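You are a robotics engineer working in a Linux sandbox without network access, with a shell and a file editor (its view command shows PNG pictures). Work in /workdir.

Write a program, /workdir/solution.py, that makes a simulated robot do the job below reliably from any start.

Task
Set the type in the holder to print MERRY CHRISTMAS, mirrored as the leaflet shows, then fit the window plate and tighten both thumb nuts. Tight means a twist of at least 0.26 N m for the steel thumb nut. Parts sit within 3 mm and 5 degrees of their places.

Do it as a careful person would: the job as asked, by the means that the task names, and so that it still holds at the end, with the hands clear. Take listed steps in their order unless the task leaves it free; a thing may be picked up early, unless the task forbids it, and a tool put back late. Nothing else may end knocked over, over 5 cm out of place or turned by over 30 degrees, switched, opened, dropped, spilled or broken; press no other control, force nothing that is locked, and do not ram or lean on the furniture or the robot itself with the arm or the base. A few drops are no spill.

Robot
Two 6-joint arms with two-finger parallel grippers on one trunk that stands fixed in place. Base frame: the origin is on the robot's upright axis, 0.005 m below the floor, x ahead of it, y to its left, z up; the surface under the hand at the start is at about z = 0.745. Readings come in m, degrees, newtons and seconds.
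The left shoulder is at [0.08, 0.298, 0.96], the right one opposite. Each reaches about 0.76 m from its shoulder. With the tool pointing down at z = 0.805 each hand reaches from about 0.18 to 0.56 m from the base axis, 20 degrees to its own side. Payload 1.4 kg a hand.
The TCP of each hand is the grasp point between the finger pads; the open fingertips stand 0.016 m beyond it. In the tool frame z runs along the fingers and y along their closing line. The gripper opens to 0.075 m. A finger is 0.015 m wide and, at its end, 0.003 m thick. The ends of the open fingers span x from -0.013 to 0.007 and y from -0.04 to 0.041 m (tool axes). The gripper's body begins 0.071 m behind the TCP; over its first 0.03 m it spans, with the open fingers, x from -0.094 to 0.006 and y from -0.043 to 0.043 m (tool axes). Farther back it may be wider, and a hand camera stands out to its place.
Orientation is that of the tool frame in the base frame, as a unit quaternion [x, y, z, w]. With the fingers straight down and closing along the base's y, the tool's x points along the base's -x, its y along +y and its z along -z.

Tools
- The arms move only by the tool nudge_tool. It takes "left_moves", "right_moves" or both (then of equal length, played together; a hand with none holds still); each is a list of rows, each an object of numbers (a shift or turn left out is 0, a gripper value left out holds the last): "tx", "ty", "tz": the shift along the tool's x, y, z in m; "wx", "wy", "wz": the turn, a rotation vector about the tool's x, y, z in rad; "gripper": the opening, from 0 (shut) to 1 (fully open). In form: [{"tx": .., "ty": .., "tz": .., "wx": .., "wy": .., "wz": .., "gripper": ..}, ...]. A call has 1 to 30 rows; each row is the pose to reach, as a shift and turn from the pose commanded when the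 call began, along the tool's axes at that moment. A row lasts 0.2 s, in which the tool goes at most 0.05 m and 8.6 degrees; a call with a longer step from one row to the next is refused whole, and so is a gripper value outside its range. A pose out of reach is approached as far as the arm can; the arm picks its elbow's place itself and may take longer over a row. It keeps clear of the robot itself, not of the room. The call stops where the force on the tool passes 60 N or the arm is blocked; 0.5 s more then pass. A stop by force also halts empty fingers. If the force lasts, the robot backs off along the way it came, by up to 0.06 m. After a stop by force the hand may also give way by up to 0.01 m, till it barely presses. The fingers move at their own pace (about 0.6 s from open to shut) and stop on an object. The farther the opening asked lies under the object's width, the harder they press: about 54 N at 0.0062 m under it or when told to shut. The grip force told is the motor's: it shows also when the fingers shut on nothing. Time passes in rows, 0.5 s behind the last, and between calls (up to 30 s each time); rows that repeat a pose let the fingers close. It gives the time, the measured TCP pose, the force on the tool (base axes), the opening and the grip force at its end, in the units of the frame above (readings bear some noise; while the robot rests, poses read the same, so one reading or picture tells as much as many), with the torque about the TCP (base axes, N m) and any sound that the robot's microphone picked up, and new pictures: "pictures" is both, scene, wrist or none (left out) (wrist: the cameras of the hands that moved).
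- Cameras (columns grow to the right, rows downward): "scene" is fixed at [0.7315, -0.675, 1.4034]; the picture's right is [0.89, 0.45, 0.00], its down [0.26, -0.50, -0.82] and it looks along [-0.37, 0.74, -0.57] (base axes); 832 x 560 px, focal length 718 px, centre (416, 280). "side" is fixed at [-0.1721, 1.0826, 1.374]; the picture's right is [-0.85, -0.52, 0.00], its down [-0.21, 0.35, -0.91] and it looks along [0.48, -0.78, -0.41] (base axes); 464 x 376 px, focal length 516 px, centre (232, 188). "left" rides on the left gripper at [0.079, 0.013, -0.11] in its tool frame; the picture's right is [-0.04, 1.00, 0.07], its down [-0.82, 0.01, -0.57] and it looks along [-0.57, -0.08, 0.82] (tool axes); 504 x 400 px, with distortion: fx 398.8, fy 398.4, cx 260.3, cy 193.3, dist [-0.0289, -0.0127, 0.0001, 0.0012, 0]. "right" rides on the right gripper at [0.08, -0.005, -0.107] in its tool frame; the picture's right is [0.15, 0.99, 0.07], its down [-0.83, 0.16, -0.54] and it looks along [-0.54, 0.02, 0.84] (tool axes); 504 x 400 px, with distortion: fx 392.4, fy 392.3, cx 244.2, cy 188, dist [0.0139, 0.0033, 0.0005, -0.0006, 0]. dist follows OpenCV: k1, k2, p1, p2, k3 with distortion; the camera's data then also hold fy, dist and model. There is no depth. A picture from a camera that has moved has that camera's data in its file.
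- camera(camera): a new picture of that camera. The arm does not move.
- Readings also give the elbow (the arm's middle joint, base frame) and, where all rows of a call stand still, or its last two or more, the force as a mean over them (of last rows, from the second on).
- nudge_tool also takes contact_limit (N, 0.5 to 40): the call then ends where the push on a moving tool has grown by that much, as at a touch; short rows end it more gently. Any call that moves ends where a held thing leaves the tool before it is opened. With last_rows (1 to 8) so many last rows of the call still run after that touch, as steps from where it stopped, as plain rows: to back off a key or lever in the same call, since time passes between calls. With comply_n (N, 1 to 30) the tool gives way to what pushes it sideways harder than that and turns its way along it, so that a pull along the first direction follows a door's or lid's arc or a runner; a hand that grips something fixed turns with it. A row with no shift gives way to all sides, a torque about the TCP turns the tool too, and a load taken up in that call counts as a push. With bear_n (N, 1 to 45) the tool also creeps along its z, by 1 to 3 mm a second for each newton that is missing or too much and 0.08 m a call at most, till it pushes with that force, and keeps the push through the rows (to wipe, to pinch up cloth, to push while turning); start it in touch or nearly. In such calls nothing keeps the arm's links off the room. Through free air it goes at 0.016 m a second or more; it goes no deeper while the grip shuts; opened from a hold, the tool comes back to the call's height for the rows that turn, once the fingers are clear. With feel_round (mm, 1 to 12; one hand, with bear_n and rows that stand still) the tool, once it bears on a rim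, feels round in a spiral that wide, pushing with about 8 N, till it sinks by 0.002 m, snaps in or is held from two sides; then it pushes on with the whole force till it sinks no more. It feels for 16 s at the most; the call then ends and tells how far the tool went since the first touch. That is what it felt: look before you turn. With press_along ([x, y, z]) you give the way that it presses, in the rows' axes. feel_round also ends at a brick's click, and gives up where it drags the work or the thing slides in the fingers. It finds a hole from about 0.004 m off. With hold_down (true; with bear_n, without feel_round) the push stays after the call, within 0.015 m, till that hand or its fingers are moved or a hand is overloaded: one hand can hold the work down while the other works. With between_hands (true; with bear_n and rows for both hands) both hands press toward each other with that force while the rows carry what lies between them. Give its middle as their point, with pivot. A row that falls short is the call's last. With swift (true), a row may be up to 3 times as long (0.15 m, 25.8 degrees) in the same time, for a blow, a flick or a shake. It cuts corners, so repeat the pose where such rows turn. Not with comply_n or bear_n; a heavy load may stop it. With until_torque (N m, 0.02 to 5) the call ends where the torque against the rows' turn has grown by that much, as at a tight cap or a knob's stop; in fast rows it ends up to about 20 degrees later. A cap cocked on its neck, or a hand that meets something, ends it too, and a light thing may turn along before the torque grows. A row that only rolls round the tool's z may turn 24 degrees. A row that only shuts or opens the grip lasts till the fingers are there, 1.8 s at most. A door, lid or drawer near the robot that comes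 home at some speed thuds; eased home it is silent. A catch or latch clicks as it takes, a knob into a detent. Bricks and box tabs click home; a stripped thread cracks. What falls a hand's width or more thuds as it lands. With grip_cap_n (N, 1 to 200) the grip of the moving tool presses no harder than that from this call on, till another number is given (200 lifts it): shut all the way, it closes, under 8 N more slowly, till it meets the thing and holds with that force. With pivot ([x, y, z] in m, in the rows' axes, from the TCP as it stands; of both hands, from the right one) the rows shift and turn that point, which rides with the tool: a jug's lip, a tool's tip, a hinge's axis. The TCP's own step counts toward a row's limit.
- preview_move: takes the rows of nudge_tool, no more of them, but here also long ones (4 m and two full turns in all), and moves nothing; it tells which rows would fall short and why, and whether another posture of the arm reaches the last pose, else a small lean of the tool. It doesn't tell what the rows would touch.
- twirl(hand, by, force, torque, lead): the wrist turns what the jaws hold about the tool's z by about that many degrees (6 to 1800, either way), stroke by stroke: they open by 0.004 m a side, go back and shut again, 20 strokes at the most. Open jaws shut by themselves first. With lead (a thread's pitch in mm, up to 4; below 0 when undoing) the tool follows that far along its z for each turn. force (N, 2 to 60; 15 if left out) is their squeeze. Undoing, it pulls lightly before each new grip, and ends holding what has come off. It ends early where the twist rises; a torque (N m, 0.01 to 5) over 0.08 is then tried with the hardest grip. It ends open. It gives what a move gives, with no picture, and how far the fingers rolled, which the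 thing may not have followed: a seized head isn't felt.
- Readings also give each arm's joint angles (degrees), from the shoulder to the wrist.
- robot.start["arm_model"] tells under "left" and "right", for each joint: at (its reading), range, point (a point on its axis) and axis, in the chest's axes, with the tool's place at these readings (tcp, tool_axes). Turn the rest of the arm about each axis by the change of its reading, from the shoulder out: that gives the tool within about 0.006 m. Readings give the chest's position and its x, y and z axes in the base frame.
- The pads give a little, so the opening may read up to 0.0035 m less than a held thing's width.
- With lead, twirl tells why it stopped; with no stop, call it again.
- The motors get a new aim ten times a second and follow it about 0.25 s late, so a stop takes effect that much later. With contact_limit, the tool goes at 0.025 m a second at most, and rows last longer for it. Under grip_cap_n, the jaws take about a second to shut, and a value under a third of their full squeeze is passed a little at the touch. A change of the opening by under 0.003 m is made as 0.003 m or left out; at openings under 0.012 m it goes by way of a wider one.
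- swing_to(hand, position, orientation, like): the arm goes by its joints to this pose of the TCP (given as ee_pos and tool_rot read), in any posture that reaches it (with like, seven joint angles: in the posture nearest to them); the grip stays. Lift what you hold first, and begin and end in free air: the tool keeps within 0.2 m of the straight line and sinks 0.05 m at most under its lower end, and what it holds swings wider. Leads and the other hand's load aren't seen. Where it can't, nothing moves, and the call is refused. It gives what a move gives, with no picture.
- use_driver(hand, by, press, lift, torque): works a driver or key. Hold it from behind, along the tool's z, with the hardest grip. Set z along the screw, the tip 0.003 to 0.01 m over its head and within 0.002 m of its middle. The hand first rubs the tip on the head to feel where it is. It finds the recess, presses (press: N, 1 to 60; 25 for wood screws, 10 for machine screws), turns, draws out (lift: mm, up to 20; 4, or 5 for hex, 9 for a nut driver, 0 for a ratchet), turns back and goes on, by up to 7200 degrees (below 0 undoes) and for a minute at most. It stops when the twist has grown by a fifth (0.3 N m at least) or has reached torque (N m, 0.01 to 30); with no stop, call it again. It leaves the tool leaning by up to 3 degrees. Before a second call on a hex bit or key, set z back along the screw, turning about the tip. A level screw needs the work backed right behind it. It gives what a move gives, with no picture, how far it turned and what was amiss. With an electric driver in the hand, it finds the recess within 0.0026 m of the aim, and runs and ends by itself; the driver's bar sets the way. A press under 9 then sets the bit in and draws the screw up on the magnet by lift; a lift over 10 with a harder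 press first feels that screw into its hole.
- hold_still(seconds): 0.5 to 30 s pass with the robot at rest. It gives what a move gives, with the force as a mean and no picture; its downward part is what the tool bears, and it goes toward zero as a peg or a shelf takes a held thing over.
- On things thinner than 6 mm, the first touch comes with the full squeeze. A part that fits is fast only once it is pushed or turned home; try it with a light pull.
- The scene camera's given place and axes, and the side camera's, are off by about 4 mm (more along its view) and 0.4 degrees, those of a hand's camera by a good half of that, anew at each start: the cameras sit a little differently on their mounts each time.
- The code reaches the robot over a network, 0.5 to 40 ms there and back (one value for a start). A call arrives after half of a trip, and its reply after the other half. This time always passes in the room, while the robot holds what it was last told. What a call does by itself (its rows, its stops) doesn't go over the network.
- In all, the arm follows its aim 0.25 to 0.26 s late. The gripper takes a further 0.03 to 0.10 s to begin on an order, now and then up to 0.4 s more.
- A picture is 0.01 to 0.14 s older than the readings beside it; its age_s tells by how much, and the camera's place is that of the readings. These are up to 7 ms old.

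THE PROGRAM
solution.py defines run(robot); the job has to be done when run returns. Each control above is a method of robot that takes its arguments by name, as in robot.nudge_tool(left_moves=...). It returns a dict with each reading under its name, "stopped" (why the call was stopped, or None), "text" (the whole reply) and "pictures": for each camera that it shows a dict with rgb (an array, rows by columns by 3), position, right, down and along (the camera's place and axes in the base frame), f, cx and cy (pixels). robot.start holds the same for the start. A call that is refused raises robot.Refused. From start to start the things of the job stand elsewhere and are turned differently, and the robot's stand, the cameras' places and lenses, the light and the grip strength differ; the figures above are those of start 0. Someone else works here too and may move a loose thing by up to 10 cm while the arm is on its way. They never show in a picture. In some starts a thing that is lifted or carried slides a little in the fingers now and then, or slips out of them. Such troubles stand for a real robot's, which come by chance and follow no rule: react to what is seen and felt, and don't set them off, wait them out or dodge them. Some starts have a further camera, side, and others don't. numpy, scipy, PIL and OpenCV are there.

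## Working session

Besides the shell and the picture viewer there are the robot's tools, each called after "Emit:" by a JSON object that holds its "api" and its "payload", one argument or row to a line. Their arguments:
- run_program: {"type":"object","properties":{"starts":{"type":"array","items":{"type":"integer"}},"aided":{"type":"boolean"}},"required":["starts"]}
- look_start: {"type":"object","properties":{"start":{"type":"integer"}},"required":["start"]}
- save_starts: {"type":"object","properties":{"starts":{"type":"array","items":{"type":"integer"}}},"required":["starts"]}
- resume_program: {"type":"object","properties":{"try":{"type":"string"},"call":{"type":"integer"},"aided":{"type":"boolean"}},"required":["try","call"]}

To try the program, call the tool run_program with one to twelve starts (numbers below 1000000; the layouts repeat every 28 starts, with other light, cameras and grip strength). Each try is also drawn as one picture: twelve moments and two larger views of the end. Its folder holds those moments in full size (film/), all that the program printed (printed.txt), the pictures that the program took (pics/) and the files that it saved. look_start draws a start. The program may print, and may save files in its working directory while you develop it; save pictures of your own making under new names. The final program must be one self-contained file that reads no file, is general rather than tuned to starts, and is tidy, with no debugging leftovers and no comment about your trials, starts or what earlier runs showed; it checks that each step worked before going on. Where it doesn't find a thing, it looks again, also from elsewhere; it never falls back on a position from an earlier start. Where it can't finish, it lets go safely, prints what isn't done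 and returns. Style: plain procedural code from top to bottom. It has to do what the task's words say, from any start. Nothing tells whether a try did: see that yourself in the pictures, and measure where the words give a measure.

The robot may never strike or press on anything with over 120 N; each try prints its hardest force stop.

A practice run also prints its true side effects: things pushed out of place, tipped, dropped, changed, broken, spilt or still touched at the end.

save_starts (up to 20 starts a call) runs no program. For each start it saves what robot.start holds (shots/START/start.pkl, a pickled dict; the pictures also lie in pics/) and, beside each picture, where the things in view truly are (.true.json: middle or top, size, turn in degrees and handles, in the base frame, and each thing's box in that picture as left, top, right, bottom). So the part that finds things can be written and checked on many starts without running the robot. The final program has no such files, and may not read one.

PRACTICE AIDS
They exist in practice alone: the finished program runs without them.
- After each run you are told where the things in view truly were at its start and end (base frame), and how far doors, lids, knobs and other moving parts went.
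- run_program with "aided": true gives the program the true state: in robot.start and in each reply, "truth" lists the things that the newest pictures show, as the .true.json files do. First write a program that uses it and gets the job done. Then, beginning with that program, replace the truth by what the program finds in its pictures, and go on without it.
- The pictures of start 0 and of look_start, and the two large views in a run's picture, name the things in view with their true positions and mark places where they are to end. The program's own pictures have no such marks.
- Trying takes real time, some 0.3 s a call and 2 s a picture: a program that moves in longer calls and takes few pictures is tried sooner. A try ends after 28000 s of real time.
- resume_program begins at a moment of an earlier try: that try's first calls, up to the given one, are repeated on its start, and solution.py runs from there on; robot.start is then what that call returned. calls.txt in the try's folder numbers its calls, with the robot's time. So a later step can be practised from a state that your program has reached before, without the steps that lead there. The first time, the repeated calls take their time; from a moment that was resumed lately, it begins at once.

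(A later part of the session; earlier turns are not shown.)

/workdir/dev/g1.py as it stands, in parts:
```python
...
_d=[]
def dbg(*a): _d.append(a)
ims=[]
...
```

```bash
cd /workdir/dev && sed -i 's/^def dbg(\*a): _d.append(a)/import lib;lib.dbg=lambda *a:_d.append(a)/' g1.py && (python g1.py 0 13 > /tmp/o1 & python g1.py 21 2; wait; cat /tmp/o1)
```

```text
21 mat [ 0.59 -0.01] -77.0 [336.4  150.99] [-0.23  0.24] plate [677.18  10.42 760.62] -87 0.60 t 0.2 0.6
   [ 648. -204.] busy 0.61 block None m 0.47 l 0.00 tilt 98 yaw 120 
   [368. -56.] busy 0.52 block None m 0.41 l 0.00 tilt 98 yaw 1 | * 0 -3 d6
   [332. 228.] busy 0.46 nut None m 0.35 l 0.00 tilt 0 yaw -0 | * 0 -140 d10
   [388.  20.] busy 0.42 block None m 0.58 l 0.00 tilt 98 yaw -71 | R 99 -67 d2
   [ 420. -124.] busy 0.41 block None m 0.54 l 0.00 tilt 98 yaw -71 | T 99 113 d3
   [488. 152.] busy 0.39 nut None m 0.89 l 0.00 tilt 0 yaw 4 
   [ 460. -220.] busy 0.38 block None m 0.53 l 0.00 tilt 92 yaw 5 | R 90 40 d2
   [ 612. -168.] busy 0.38 nut None m 0.62 l 0.00 tilt 0 yaw -0 
   [ 520. -396.] busy 0.37 block None m 0.49 l 0.00 tilt 98 yaw 4 | H 99 -169 d1
   [ 488. -188.] busy 0.29 block M m 0.47 l 0.90 tilt 0 yaw 128 
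   [ 516. -372.] busy 0.25 block None m 0.36 l 0.00 tilt 108 yaw 7 
   [292.  96.] busy 0.25 nut None m 0.46 l 0.00 tilt 0 yaw -0 
   [264.  60.] busy 0.22 block None m 0.39 l 0.00 tilt 98 yaw 153 
   [ 704. -228.] busy 0.21 block None m 0.33 l 0.00 tilt 98 yaw -143 
   [ 456. -196.] busy 0.21 block None m 0.37 l 0.00 tilt 77 yaw 103 
   [472. 172.] busy 0.19 block None m 0.37 l 0.00 tilt 98 yaw 4 
   [ 456. -156.] busy 0.18 block M m 0.39 l 0.84 tilt 0 yaw 128 
   [344. -56.] busy 0.16 nut None m 0.34 l 0.00 tilt 0 yaw 0 
   [ 788. -192.] busy 0.15 nut None m 0.62 l 0.00 tilt 31 yaw -2 
   [ 348. -120.] busy 0.15 block None m 0.38 l 0.00 tilt 98 yaw 24 
   [388.  44.] busy 0.14 block None m 0.38 l 0.00 tilt 98 yaw 109 
   [368. 280.] busy 0.14 block None m 0.38 l 0.00 tilt 103 yaw -167 
   [528. 132.] busy 0.13 block M m 0.65 l 0.94 tilt 0 yaw -164 
   [ 752. -220.] busy 0.12 block None m 0.42 l 0.00 tilt 90 yaw -147 
   [268. 104.] busy 0.12 nut None m 0.38 l 0.00 tilt 0 yaw -0 
   [344. 208.] busy 0.12 block None m 0.35 l 0.00 tilt 98 yaw 49 
   [616.  92.] busy 0.11 block None m 0.33 l 0.00 tilt 98 yaw 13 
   [560. 124.] busy 0.11 block None m 0.50 l 0.00 tilt 98 yaw -165 
   [ 532. -308.] busy 0.11 block None m 0.33 l 0.00 tilt 98 yaw 166 
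   [ 624. -148.] busy 0.10 block None m 0.30 l 0.00 tilt 90 yaw 173 
   [ 532. -168.] busy 0.10 block None m 0.34 l 0.00 tilt 98 yaw -78 
   [352.  -8.] busy 0.10 block None m 0.42 l 0.00 tilt 98 yaw 108 
   [312.  12.] busy 0.10 nut None m 0.33 l 0.00 tilt 0 yaw 0 
   [484. 124.] busy 0.09 block None m 0.36 l 0.00 tilt 90 yaw 95 
   [ 556. -368.] busy 0.09 block None m 0.31 l 0.00 tilt 93 yaw -21 
   [ 408. -104.] busy 0.09 block None m 0.52 l 0.00 tilt 98 yaw -68 
   [ 796. -296.] busy 0.09 nut None m 0.40 l 0.00 tilt 38 yaw 2 
   [ 500. -168.] busy 0.09 block None m 0.31 l 0.00 tilt 98 yaw 117 
   [ 412. -148.] busy 0.09 nut None m 0.41 l 0.00 tilt 0 yaw 0 
   [ 436. -216.] busy 0.08 block None m 0.35 l 0.00 tilt 90 yaw 90 
   [ 436. -140.] busy 0.08 block None m 0.39 l 0.00 tilt 99 yaw -69 
   [400.   0.] busy 0.08 block None m 0.59 l 0.00 tilt 98 yaw -69 
   [ 484. -212.] busy 0.08 block None m 0.35 l 0.00 tilt 95 yaw -166 
   [448. 180.] busy 0.08 block None m 0.39 l 0.00 tilt 98 yaw 112 
   [ 716. -208.] busy 0.07 block None m 0.30 l 0.00 tilt 98 yaw -168 
   [568. 156.] busy 0.07 block None m 0.41 l 0.00 tilt 90 yaw -173 
   [704. 124.] busy 0.07 nut None m 0.35 l 0.00 tilt 26 yaw -2 
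   [ 484. -132.] busy 0.06 block None m 0.34 l 0.00 tilt 67 yaw 19 
   [528. 232.] busy 0.06 block None m 0.39 l 0.00 tilt 98 yaw 33 
   [304. -12.] busy 0.06 block None m 0.34 l 0.00 tilt 98 yaw -72 
   [448. 104.] busy 0.06 nut None m 0.34 l 0.00 tilt 0 yaw 0 
   [ 656. -236.] busy 0.06 block None m 0.34 l 0.00 tilt 98 yaw 4 
   [ 548. -256.] busy 0.06 block None m 0.38 l 0.00 tilt 98 yaw 13 
   [356. 228.] busy 0.06 nut None m 0.34 l 0.00 tilt 14 yaw -1 
   [ 512. -188.] busy 0.05 block None m 0.34 l 0.00 tilt 90 yaw 117 
   [552. 268.] busy 0.05 block None m 0.36 l 0.00 tilt 98 yaw -170 
   [324. -80.] busy 0.05 nut None m 0.35 l 0.00 tilt 0 yaw -0 
   [ 576. -300.] busy 0.04 block None m 0.32 l 0.00 tilt 98 yaw 13 
   [ 572. -332.] busy 0.04 block None m 0.32 l 0.00 tilt 120 yaw 13 
   [ 512. -256.] busy 0.04 block None m 0.31 l 0.00 tilt 102 yaw 13 
   [468.  12.] busy 0.04 block None m 0.34 l 0.00 tilt 98 yaw 102 
   [468. 140.] busy 0.04 nut None m 0.53 l 0.00 tilt 0 yaw 0 
  good 9 [0.44 0.45 0.9 ] junk 35 [0.14 0.3 ] missed [] t 23.2
2 mat [0.57 0.1 ] -76.4 [332.46 153.11] [-0.1   0.33] plate [657.2  122.64 754.83] -93 0.64 t 0.1 0.5
   [368. 232.] busy 0.65 block S m 0.53 l 0.96 tilt 23 yaw 92 | S 22 91 d3
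   [ 772. -120.] busy 0.56 block S m 0.51 l 0.88 tilt 0 yaw 15 
   [384. 436.] busy 0.54 nut None m 0.39 l 0.00 tilt 0 yaw -0 | * 0 29 d11
   [348. 244.] busy 0.52 block None m 0.47 l 0.00 tilt 98 yaw -33 | * 90 -128 d4
   [704. 260.] busy 0.42 block None m 0.49 l 0.00 tilt 89 yaw -55 | E 90 3 d3
   [592. 304.] busy 0.39 nut None m 0.81 l 0.00 tilt 0 yaw 0 
   [ 560. -256.] busy 0.38 block None m 0.56 l 0.00 tilt 91 yaw 119 | T 90 -51 d3
   [664. -64.] busy 0.34 nut None m 0.76 l 0.00 tilt 0 yaw 0 
   [ 772. -144.] busy 0.30 nut None m 0.42 l 0.00 tilt 24 yaw -1 
   [384. 412.] busy 0.25 block None m 0.34 l 0.00 tilt 80 yaw 31 
   [712.  52.] busy 0.23 block None m 0.38 l 0.00 tilt 126 yaw 101 
   [336. 332.] busy 0.20 nut None m 0.43 l 0.00 tilt 13 yaw -1 
   [392.  52.] busy 0.18 block None m 0.38 l 0.00 tilt 90 yaw 168 
   [592. 328.] busy 0.15 nut None m 0.33 l 0.00 tilt 0 yaw 0 
   [324. 280.] busy 0.15 block None m 0.34 l 0.00 tilt 98 yaw -29 
   [404. 424.] busy 0.14 nut None m 0.40 l 0.00 tilt 23 yaw 3 
   [700. 236.] busy 0.14 block None m 0.36 l 0.00 tilt 103 yaw 27 
   [676. 280.] busy 0.14 nut None m 0.33 l 0.00 tilt 15 yaw -0 
   [ 780. -168.] busy 0.13 nut None m 0.40 l 0.00 tilt 25 yaw -1 
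   [652. -84.] busy 0.13 block None m 0.43 l 0.00 tilt 98 yaw 171 
   [376. -96.] busy 0.13 nut None m 0.34 l 0.00 tilt 0 yaw 0 
   [352. -80.] busy 0.13 block None m 0.38 l 0.00 tilt 98 yaw 16 
   [364. -52.] busy 0.10 block None m 0.38 l 0.00 tilt 98 yaw -78 
   [364. 204.] busy 0.10 block None m 0.32 l 0.00 tilt 97 yaw 14 
   [348. 388.] busy 0.10 block None m 0.32 l 0.00 tilt 95 yaw -49 
   [680. -80.] busy 0.10 nut None m 0.61 l 0.00 tilt 0 yaw 0 
   [432. 100.] busy 0.09 block None m 0.37 l 0.00 tilt 103 yaw 6 
   [ 392. -112.] busy 0.09 nut None m 0.37 l 0.00 tilt 0 yaw 0 
   [772. -96.] busy 0.08 nut None m 0.38 l 0.00 tilt 17 yaw -1 
   [604. 412.] busy 0.08 block None m 0.43 l 0.00 tilt 98 yaw 1 
   [328. 136.] busy 0.08 nut None m 0.31 l 0.00 tilt 0 yaw -0 
   [644. -36.] busy 0.08 block None m 0.33 l 0.00 tilt 98 yaw -168 
   [632. 456.] busy 0.08 block None m 0.30 l 0.00 tilt 100 yaw -141 
   [ 500. -248.] busy 0.07 block None m 0.37 l 0.00 tilt 100 yaw -161 
   [452. 112.] busy 0.07 block None m 0.41 l 0.00 tilt 90 yaw -77 
   [324. -24.] busy 0.07 block None m 0.33 l 0.00 tilt 98 yaw -168 
   [368. 452.] busy 0.07 block None m 0.38 l 0.00 tilt 98 yaw 130 
   [460.  76.] busy 0.07 block None m 0.31 l 0.00 tilt 98 yaw -64 
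   [564. 388.] busy 0.06 block None m 0.31 l 0.00 tilt 90 yaw -38 
   [ 352. -136.] busy 0.06 block I m 0.48 l 0.72 tilt 0 yaw 26 
   [604. 188.] busy 0.06 block None m 0.30 l 0.00 tilt 90 yaw 154 
   [376. 184.] busy 0.06 block None m 0.32 l 0.00 tilt 103 yaw -158 
   [464. 132.] busy 0.06 nut None m 0.38 l 0.00 tilt 0 yaw 1 
   [340. 116.] busy 0.05 block Y m 0.63 l 0.97 tilt 0 yaw -128 
   [616.   4.] busy 0.05 block None m 0.32 l 0.00 tilt 98 yaw -76 
   [368. 284.] busy 0.05 block None m 0.33 l 0.00 tilt 123 yaw -69 
   [ 560. -232.] busy 0.05 block None m 0.34 l 0.00 tilt 106 yaw 103 
   [516. -76.] busy 0.04 block None m 0.36 l 0.00 tilt 98 yaw 14 
   [560. 232.] busy 0.04 block None m 0.33 l 0.00 tilt 98 yaw -168 
   [ 560. -280.] busy 0.04 block None m 0.34 l 0.00 tilt 90 yaw -129 
   [572. 292.] busy 0.04 nut None m 0.59 l 0.00 tilt 0 yaw 0 
  good 10 [0.41 0.5  0.91] junk 17 [0.25 0.29] missed [] t 16.8
0 mat [0.56 0.12] -81.9 [346.84 149.34] [-0.19  0.24] plate [647.65 145.41 753.9 ] -79 0.60 t 0.2 0.6
   [436. 472.] busy 0.61 block R m 0.69 l 0.97 tilt 21 yaw -24 | R 21 -25 d2
   [516. -96.] busy 0.56 block None m 0.51 l 0.00 tilt 98 yaw -159 | R 0 28 d4
   [696. 360.] busy 0.53 block None m 0.42 l 0.00 tilt 101 yaw 70 | E 28 -103 d9
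   [428. 128.] busy 0.53 block S m 0.70 l 0.91 tilt 0 yaw 116 
   [448.  28.] busy 0.50 block None m 0.47 l 0.00 tilt 101 yaw -117 | * 0 -116 d5
   [420. -80.] busy 0.49 block None m 0.47 l 0.00 tilt 97 yaw 96 | * 0 -87 d5
   [676. 340.] busy 0.43 block None m 0.33 l 0.00 tilt 103 yaw 24 
   [740. -80.] busy 0.38 nut None m 0.58 l 0.00 tilt 3 yaw 0 
   [416.  60.] busy 0.36 block R m 0.65 l 0.89 tilt 0 yaw 4 
   [432. 104.] busy 0.34 block None m 0.44 l 0.00 tilt 87 yaw 4 
   [560. 344.] busy 0.29 nut None m 0.78 l 0.00 tilt 0 yaw 1 
   [492. -96.] busy 0.29 nut None m 0.39 l 0.00 tilt 0 yaw 0 
   [428.  40.] busy 0.21 block None m 0.43 l 0.00 tilt 94 yaw -117 
   [724. -96.] busy 0.20 nut None m 0.53 l 0.00 tilt 2 yaw -0 
   [340. 344.] busy 0.16 block M m 0.43 l 0.71 tilt 0 yaw -170 
   [696. 384.] busy 0.16 block None m 0.32 l 0.00 tilt 113 yaw -164 
   [ 572. -148.] busy 0.15 block None m 0.53 l 0.00 tilt 98 yaw 49 
   [448. 492.] busy 0.14 block None m 0.39 l 0.00 tilt 98 yaw 145 
   [504. -44.] busy 0.11 block None m 0.39 l 0.00 tilt 90 yaw 99 
   [476. -40.] busy 0.10 block None m 0.38 l 0.00 tilt 90 yaw 108 
   [452.  52.] busy 0.09 nut None m 0.33 l 0.00 tilt 0 yaw 1 
   [352.  20.] busy 0.08 block None m 0.31 l 0.00 tilt 98 yaw 50 
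   [412. -56.] busy 0.08 nut None m 0.32 l 0.00 tilt 10 yaw -0 
   [ 408. -100.] busy 0.08 block None m 0.34 l 0.00 tilt 98 yaw -176 
   [412. 208.] busy 0.08 block None m 0.39 l 0.00 tilt 89 yaw -5 
   [416. 460.] busy 0.07 block None m 0.43 l 0.00 tilt 101 yaw -25 
   [548. 364.] busy 0.07 block None m 0.36 l 0.00 tilt 98 yaw 10 
   [396.  72.] busy 0.07 block None m 0.39 l 0.00 tilt 99 yaw -179 
   [ 460. -232.] busy 0.07 block None m 0.33 l 0.00 tilt 101 yaw 8 
   [644.   8.] busy 0.07 block None m 0.31 l 0.00 tilt 98 yaw 99 
   [452.  92.] busy 0.07 nut None m 0.34 l 0.00 tilt 0 yaw -0 
   [376. 372.] busy 0.07 block None m 0.44 l 0.00 tilt 105 yaw 101 
   [296. 120.] busy 0.07 block None m 0.34 l 0.00 tilt 90 yaw -123 
   [408. 116.] busy 0.06 nut None m 0.36 l 0.00 tilt 10 yaw 0 
   [644. 484.] busy 0.06 nut None m 0.33 l 0.00 tilt 41 yaw 1 
   [372. 444.] busy 0.06 block None m 0.38 l 0.00 tilt 108 yaw -171 
   [780. -92.] busy 0.06 block None m 0.39 l 0.00 tilt 98 yaw 95 
   [ 604. -148.] busy 0.06 block None m 0.43 l 0.00 tilt 90 yaw -110 
   [564. 240.] busy 0.06 block None m 0.32 l 0.00 tilt 98 yaw 4 
   [436. -96.] busy 0.06 block None m 0.39 l 0.00 tilt 79 yaw -166 
   [532. -80.] busy 0.05 block None m 0.40 l 0.00 tilt 98 yaw -159 
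   [432. 220.] busy 0.05 block Y m 0.63 l 0.82 tilt 0 yaw 171 
   [512. 380.] busy 0.05 block None m 0.44 l 0.00 tilt 98 yaw -103 
   [484. 240.] busy 0.05 block None m 0.37 l 0.00 tilt 98 yaw -89 
   [372. 344.] busy 0.05 block None m 0.41 l 0.00 tilt 100 yaw -171 
   [388.  48.] busy 0.04 block None m 0.31 l 0.00 tilt 98 yaw 50 
   [596. 256.] busy 0.04 block None m 0.31 l 0.00 tilt 98 yaw 12 
   [704. -20.] busy 0.04 block None m 0.41 l 0.00 tilt 98 yaw 107 
   [460. 468.] busy 0.04 nut None m 0.34 l 0.00 tilt 30 yaw 3 
   [520. -60.] busy 0.04 block None m 0.34 l 0.00 tilt 98 yaw 10 
  good 10 [0.41 0.48 0.88] junk 8 [0.16 0.3 ] missed [] t 17.0
13 mat [0.56 0.07] -81.6 [329.46 155.91] [-0.24  0.21] plate [657.25  82.39 752.97] -81 0.63 t 0.2 0.5
   [320. 128.] busy 0.56 block None m 0.41 l 0.00 tilt 98 yaw 0 | * 0 178 d4
   [464. 296.] busy 0.54 block None m 0.52 l 0.00 tilt 98 yaw 45 | * 0 51 d4
   [ 424. -148.] busy 0.51 block R m 0.52 l 0.91 tilt 21 yaw -55 | R 22 -53 d6
   [ 612. -156.] busy 0.49 block S m 0.72 l 0.91 tilt 0 yaw 6 
   [ 520. -108.] busy 0.49 block None m 0.52 l 0.00 tilt 98 yaw 12 
   [564. 236.] busy 0.40 nut None m 0.77 l 0.00 tilt 0 yaw 0 
   [544. -88.] busy 0.36 nut None m 0.76 l 0.00 tilt 0 yaw -0 
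   [376. 308.] busy 0.28 block None m 0.41 l 0.00 tilt 94 yaw -176 
   [560. 348.] busy 0.26 block None m 0.51 l 0.00 tilt 90 yaw -118 
   [380. 432.] busy 0.26 block None m 0.44 l 0.00 tilt 98 yaw 143 
   [656. 424.] busy 0.26 block None m 0.33 l 0.00 tilt 92 yaw -86 
   [504. -92.] busy 0.25 block None m 0.39 l 0.00 tilt 98 yaw -164 
   [360. -12.] busy 0.24 nut None m 0.42 l 0.00 tilt 0 yaw -0 
   [664. -76.] busy 0.23 nut None m 0.32 l 0.00 tilt 0 yaw -0 
   [488. 304.] busy 0.21 block None m 0.52 l 0.00 tilt 98 yaw -130 
   [396. 268.] busy 0.21 block None m 0.40 l 0.00 tilt 99 yaw 8 
   [432. 144.] busy 0.21 nut None m 0.38 l 0.00 tilt 0 yaw 1 
   [ 500. -176.] busy 0.21 block None m 0.44 l 0.00 tilt 98 yaw 60 
   [460.  52.] busy 0.20 block None m 0.32 l 0.00 tilt 98 yaw 11 
   [364. 388.] busy 0.19 block None m 0.43 l 0.00 tilt 101 yaw -56 
   [400. 296.] busy 0.19 nut None m 0.31 l 0.00 tilt 0 yaw -0 
   [480. -56.] busy 0.17 nut None m 0.51 l 0.00 tilt 0 yaw 1 
   [ 512. -220.] busy 0.16 block None m 0.48 l 0.00 tilt 98 yaw 174 
   [468. 320.] busy 0.15 nut None m 0.33 l 0.00 tilt 0 yaw 0 
   [ 444. -272.] busy 0.14 block None m 0.35 l 0.00 tilt 96 yaw 1 
   [388. 400.] busy 0.14 nut None m 0.43 l 0.00 tilt 32 yaw 1 
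   [448. 280.] busy 0.14 block None m 0.51 l 0.00 tilt 90 yaw -96 
   [ 512. -272.] busy 0.13 block None m 0.41 l 0.00 tilt 103 yaw -10 
   [356. -56.] busy 0.13 block None m 0.40 l 0.00 tilt 98 yaw -13 
   [524. -76.] busy 0.13 nut None m 0.40 l 0.00 tilt 0 yaw 0 
   [424.  32.] busy 0.13 nut None m 0.32 l 0.00 tilt 5 yaw 0 
   [424.  96.] busy 0.12 block None m 0.45 l 0.00 tilt 100 yaw 50 
   [ 436. -128.] busy 0.12 nut None m 0.35 l 0.00 tilt 17 yaw -0 
   [500. -68.] busy 0.11 block None m 0.33 l 0.00 tilt 90 yaw 8 
   [356. 284.] busy 0.10 block None m 0.42 l 0.00 tilt 95 yaw -6 
   [456. 428.] busy 0.10 block None m 0.36 l 0.00 tilt 98 yaw 96 
   [580. 384.] busy 0.09 block None m 0.42 l 0.00 tilt 96 yaw -46 
   [ 468. -208.] busy 0.09 block E m 0.68 l 0.89 tilt 0 yaw 59 
   [468. -24.] busy 0.09 block None m 0.31 l 0.00 tilt 98 yaw 11 
   [592.  12.] busy 0.08 block None m 0.31 l 0.00 tilt 98 yaw -83 
   [448. -12.] busy 0.08 block None m 0.32 l 0.00 tilt 98 yaw 28 
   [440. 304.] busy 0.08 block None m 0.31 l 0.00 tilt 98 yaw 9 
   [488. 256.] busy 0.08 nut None m 0.37 l 0.00 tilt 0 yaw -0 
   [440.  80.] busy 0.08 block None m 0.30 l 0.00 tilt 98 yaw 104 
   [452. 452.] busy 0.07 block None m 0.41 l 0.00 tilt 98 yaw -174 
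   [596.  84.] busy 0.07 block None m 0.33 l 0.00 tilt 98 yaw 96 
   [592. 120.] busy 0.07 block None m 0.39 l 0.00 tilt 98 yaw 97 
   [ 836. -100.] busy 0.07 block None m 0.40 l 0.00 tilt 98 yaw 165 
   [ 712. -108.] busy 0.07 block None m 0.45 l 0.00 tilt 98 yaw -74 
   [456. 404.] busy 0.06 block None m 0.33 l 0.00 tilt 118 yaw -167 
   [440. 168.] busy 0.06 block None m 0.33 l 0.00 tilt 98 yaw -72 
   [384. 248.] busy 0.06 block None m 0.33 l 0.00 tilt 99 yaw 9 
   [ 420. -104.] busy 0.06 block None m 0.42 l 0.00 tilt 109 yaw 9 
   [396. 320.] busy 0.05 block None m 0.31 l 0.00 tilt 98 yaw -170 
   [ 480. -164.] busy 0.05 block None m 0.32 l 0.00 tilt 98 yaw -83 
   [ 544. -136.] busy 0.05 block None m 0.31 l 0.00 tilt 98 yaw 9 
   [436. -32.] busy 0.05 block None m 0.36 l 0.00 tilt 106 yaw -27 
   [ 460. -176.] busy 0.04 block None m 0.31 l 0.00 tilt 95 yaw 9 
   [500. 384.] busy 0.04 block None m 0.36 l 0.00 tilt 101 yaw 102 
   [420.  68.] busy 0.04 block None m 0.33 l 0.00 tilt 104 yaw 3 
   [ 772. -184.] busy 0.04 nut None m 0.56 l 0.00 tilt 34 yaw -1 
   [516. 308.] busy 0.04 block None m 0.30 l 0.00 tilt 98 yaw 9 
   [732. -84.] busy 0.04 block None m 0.44 l 0.00 tilt 120 yaw 122 
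  good 12 [0.42 0.52 0.84] junk 38 [0.19 0.3 ] missed [] t 25.1
```

```bash
cd /workdir && wc -l src/* dev/*.py && cat src/a_head.py src/b_geometry.py
```

```text
    48 src/a_head.py
   137 src/b_geometry.py
   196 src/c_motion.py
   212 src/d_vision.py
   114 src/e_shapes.py
   127 src/f_calibrate.py
   216 src/g_recognise.py
    38 src/h_survey.py
    18 dev/build.py
    25 dev/e1.py
    21 dev/e2.py
    11 dev/f1.py
    17 dev/f2.py
    31 dev/f3.py
    19 dev/f4.py
     6 dev/f5.py
    14 dev/f6.py
    26 dev/f7.py
    32 dev/f8.py
     8 dev/f9.py
    22 dev/g1.py
    68 dev/gridfit.py
    32 dev/kin.py
    48 dev/lib.py
    33 dev/logwrap.py
    70 dev/m1.py
    12 dev/mont.py
    22 dev/plot.py
    22 dev/t1.py
    13 dev/t2.py
    23 dev/t3.py
    26 dev/t4.py
    34 dev/t5.py
    42 dev/t6.py
    51 dev/t7.py
    35 dev/t8.py
     8 dev/t9.py
     5 dev/tr.py
  1882 total
"""Set the type MERRY CHRISTMAS in its holder, fit the window plate and tighten both thumb nuts."""
import functools
import itertools

import cv2
import numpy as np
from numpy.lib.stride_tricks import sliding_window_view
from numpy.linalg import inv, norm
from scipy.optimize import least_squares
from scipy.spatial.transform import Rotation

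MM, DEG = 0.001, np.pi / 180

# The robot. Both arms are reckoned with the same joint signs, from an upright upper arm and a level forearm.
HANDS = ("left", "right")
OTHER = {"left": "right", "right": "left"}
SIDE = {"left": 1, "right": -1}
SHOULDER = {hand: np.array([0.06, 0.3 * SIDE[hand], 0.96]) for hand in HANDS}
JOINT_AXES = (2, 1, 1, 1, 0, 2)
LINKS = np.array([[0.02, 0, 0], [0, 0, 0.264], [0.245, 0, 0.06], [0, 0, -0.074], [0, 0, 0], [-0.044, 0, -0.1663]])
JOINT_RANGE = np.array([[-140, -86, -62, -176, -86, -116], [140, 116, 83, -4, 86, 116]]) * DEG
LINK_MASS = (0, 1.3, 1.0, 0.45, 0.4, 0.6)
LINK_CENTRE = np.array([[0, 0, 0], [0, 0, 0.13], [0.12, 0, 0.03], [0.04, 0, -0.074], [0, 0, -0.035], [0, 0, -0.076]])
SAG = np.array([0, 0.06, -0.03, 0.55, 0.75, 0]) * DEG
PLAY = np.array([0.14, 0.04, 0.02, 0.02, 0.04, 0.06]) * DEG
LAG = np.array([0.1, 0.1, 0.07, 0.26, 0.27, 0.26])
FRICTION = np.array([0.6, 0.55, 0.55, 0.87, 0.93, 0.9]) * DEG
LOAD_FRICTION = np.array([0, 0.12, 0.1, 0, 0, 0]) * DEG
DROOP = np.array([0, -0.029, -0.025, 0, 0, 0]) * DEG
USUAL_ERRORS = np.eye(18)[4] * -0.75 * DEG
ERROR_SPREAD = np.r_[[0.012] * 3, np.array([0.15, 0.3, 1, 0.3, 0.4, 0.6, 4, 3, 4]) * DEG, [0.25] * 6]
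MOUNT_SPREAD = np.repeat((0.002, 0.25 * DEG), 3)
FULL_OPENING = 0.075
TIP = np.array([0, 0, 0.016])

# The work is reckoned in a frame in which the mat's top has this height; each arm is calibrated to that frame.
MAT_TOP = 0.748
TABLE_TOP = MAT_TOP - 0.008
TRAVEL_HEIGHT = MAT_TOP + 0.08

arms = {}
world = {}


class Unfinished(Exception):
    """A step of the job could not be done."""


# ---------------------------------------------------------------- geometry

def turn(vector):
    """Rotation matrices of rotation vectors."""
    vector = np.asarray(vector, float)
    return Rotation.from_rotvec(vector.reshape(-1, 3)).as_matrix().reshape(vector.shape[:-1] + (3, 3))


def turn_vector(matrix):
    return Rotation.from_matrix(matrix).as_rotvec()


def shift(x=0.0, y=0.0, z=0.0):
    """Poses (4 x 4) of plain shifts."""
    xyz = np.stack(np.broadcast_arrays(x, y, z), -1)
    pose = np.zeros(xyz.shape[:-1] + (4, 4)) + np.eye(4)
    pose[..., :3, 3] = xyz
    return pose


def spin(axis, angle):
    """Poses (4 x 4) of plain turns about axis 0, 1 or 2."""
    a, b = (axis + 1) % 3, (axis + 2) % 3
    pose = np.zeros(np.shape(angle) + (4, 4)) + np.eye(4)
    pose[..., a, a] = pose[..., b, b] = np.cos(angle)
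    pose[..., b, a] = np.sin(angle)
    pose[..., a, b] = -np.sin(angle)
    return pose


def pose_of(position, axes):
    pose = np.eye(4)
    pose[:3, :3], pose[:3, 3] = axes, position
    return pose


def displaced(pose, step):
    """The pose shifted by step[:3] and turned about its own origin by step[3:]."""
    return pose_of(pose[:3, 3] + step[:3], turn(step[3:]) @ pose[:3, :3])


def offset(pose, start):
    """The step that displaces start to pose."""
    return np.r_[pose[:3, 3] - start[:3, 3], turn_vector(pose[:3, :3] @ start[:3, :3].T)]


def apply(pose, points):
    return np.asarray(points) @ pose[:3, :3].T + pose[:3, 3]


def heading(pose):
    return np.arctan2(pose[..., 1, 0], pose[..., 0, 0])


def wrap(angle, period=2 * np.pi):
    return (angle + period / 2) % period - period / 2


def tool_pose(position, yaw, pitch):
    """Fingers down, closing across the direction yaw and leaning along it by pitch."""
    return shift(*position) @ spin(2, yaw) @ spin(1, np.pi - pitch)


# ---------------------------------------------------------------- the arms' kinematics

def joint_frames(hand, q):
    """The frame of each of the six joints, and last that of the tool."""
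    frames, pose = [], shift(*SHOULDER[hand])
    for j in range(6):
        pose = pose @ spin(JOINT_AXES[j], q[..., j])
        frames.append(pose)
        pose = pose @ shift(*LINKS[j])
    return frames + [pose @ spin(1, np.pi)]


def forward(hand, q):
    return joint_frames(hand, q)[-1]


def jacobian(hand, q, point=(0, 0, 0)):
    """Shift and turn of a point of the tool for each joint's turn."""
    frames = joint_frames(hand, q)
    axes = np.array([frames[j][:3, JOINT_AXES[j]] for j in range(6)])
    levers = apply(frames[-1], point) - np.array([frame[:3, 3] for frame in frames[:6]])
    return np.vstack([np.cross(axes, levers).T, axes.T])


def inverse(hand, pose):
    """Joint angles of tool poses, and their room to the limits (below 0: out of reach)."""
    axes = pose[..., :3, :3] * [-1, 1, -1]
    wrist = pose[..., :3, 3] - axes @ LINKS[5] - SHOULDER[hand]
    azimuth = np.arctan2(wrist[..., 1], wrist[..., 0])
    local = spin(2, -azimuth)[..., :3, :3] @ axes
    pitch = np.arctan2(local[..., 0, 2], local[..., 2, 2])
    side = -np.arcsin(np.clip(local[..., 1, 2], -1, 1))
    roll = np.arctan2(local[..., 1, 0], local[..., 1, 1])
    out = np.hypot(wrist[..., 0], wrist[..., 1]) - LINKS[0, 0] - LINKS[3, 2] * np.sin(pitch)
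    up = wrist[..., 2] - LINKS[3, 2] * np.cos(pitch)
    upper, fore = LINKS[1, 2], norm(LINKS[2])
    cosine = (out ** 2 + up ** 2 - upper ** 2 - fore ** 2) / (2 * upper * fore)
    bend = np.arccos(np.clip(cosine, -1, np.cos(8 * DEG)))
    lift = np.arctan2(out, up) - np.arctan2(fore * np.sin(bend), upper + fore * np.cos(bend))
    elbow = bend - np.arctan2(LINKS[2, 0], LINKS[2, 2])
    q = np.stack([azimuth, lift, elbow, pitch - lift - elbow, side, roll], -1)
    return q, np.minimum(q - JOINT_RANGE[0], JOINT_RANGE[1] - q).min(-1)


def weight_torque(hand, q):
    """Roughly what the arm's own weight asks of each joint."""
    frames = joint_frames(hand, q)
    torque, mass, moment = np.zeros(np.shape(q)), 0.0, 0.0
    for j in range(5, 0, -1):
        mass += LINK_MASS[j]
        moment = moment + LINK_MASS[j] * (frames[j] @ np.r_[LINK_CENTRE[j], 1])[..., :2]
        lever, axis = moment - mass * frames[j][..., :2, 3], frames[j][..., :2, JOINT_AXES[j]]
        torque[..., j] = 9.81 * (lever[..., 0] * axis[..., 1] - lever[..., 1] * axis[..., 0])
    return torque


def true_pose(hand, q, errors):
    """Where the tool truly is at the readings q. errors: of the arm's base (6), joints (6) and sag (6)."""
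    sag = SAG * (1 + errors[12:18]) * weight_torque(hand, q)
    return base_error(errors) @ forward(hand, q + errors[6:12] + sag)


def base_error(errors):
    return displaced(shift(0.5, 0, MAT_TOP), errors[:6]) @ shift(-0.5, 0, -MAT_TOP)


def readings_for(hand, pose):
    """The joint readings at which the tool truly has these poses, and their room to the limits."""
    errors = arms[hand]["errors"]
    q, _ = inverse(hand, inv(base_error(errors)) @ pose)
    q = q - errors[6:12] - SAG * (1 + errors[12:18]) * weight_torque(hand, q - errors[6:12])
    return q, np.minimum(q - JOINT_RANGE[0], JOINT_RANGE[1] - q).min(-1)
```

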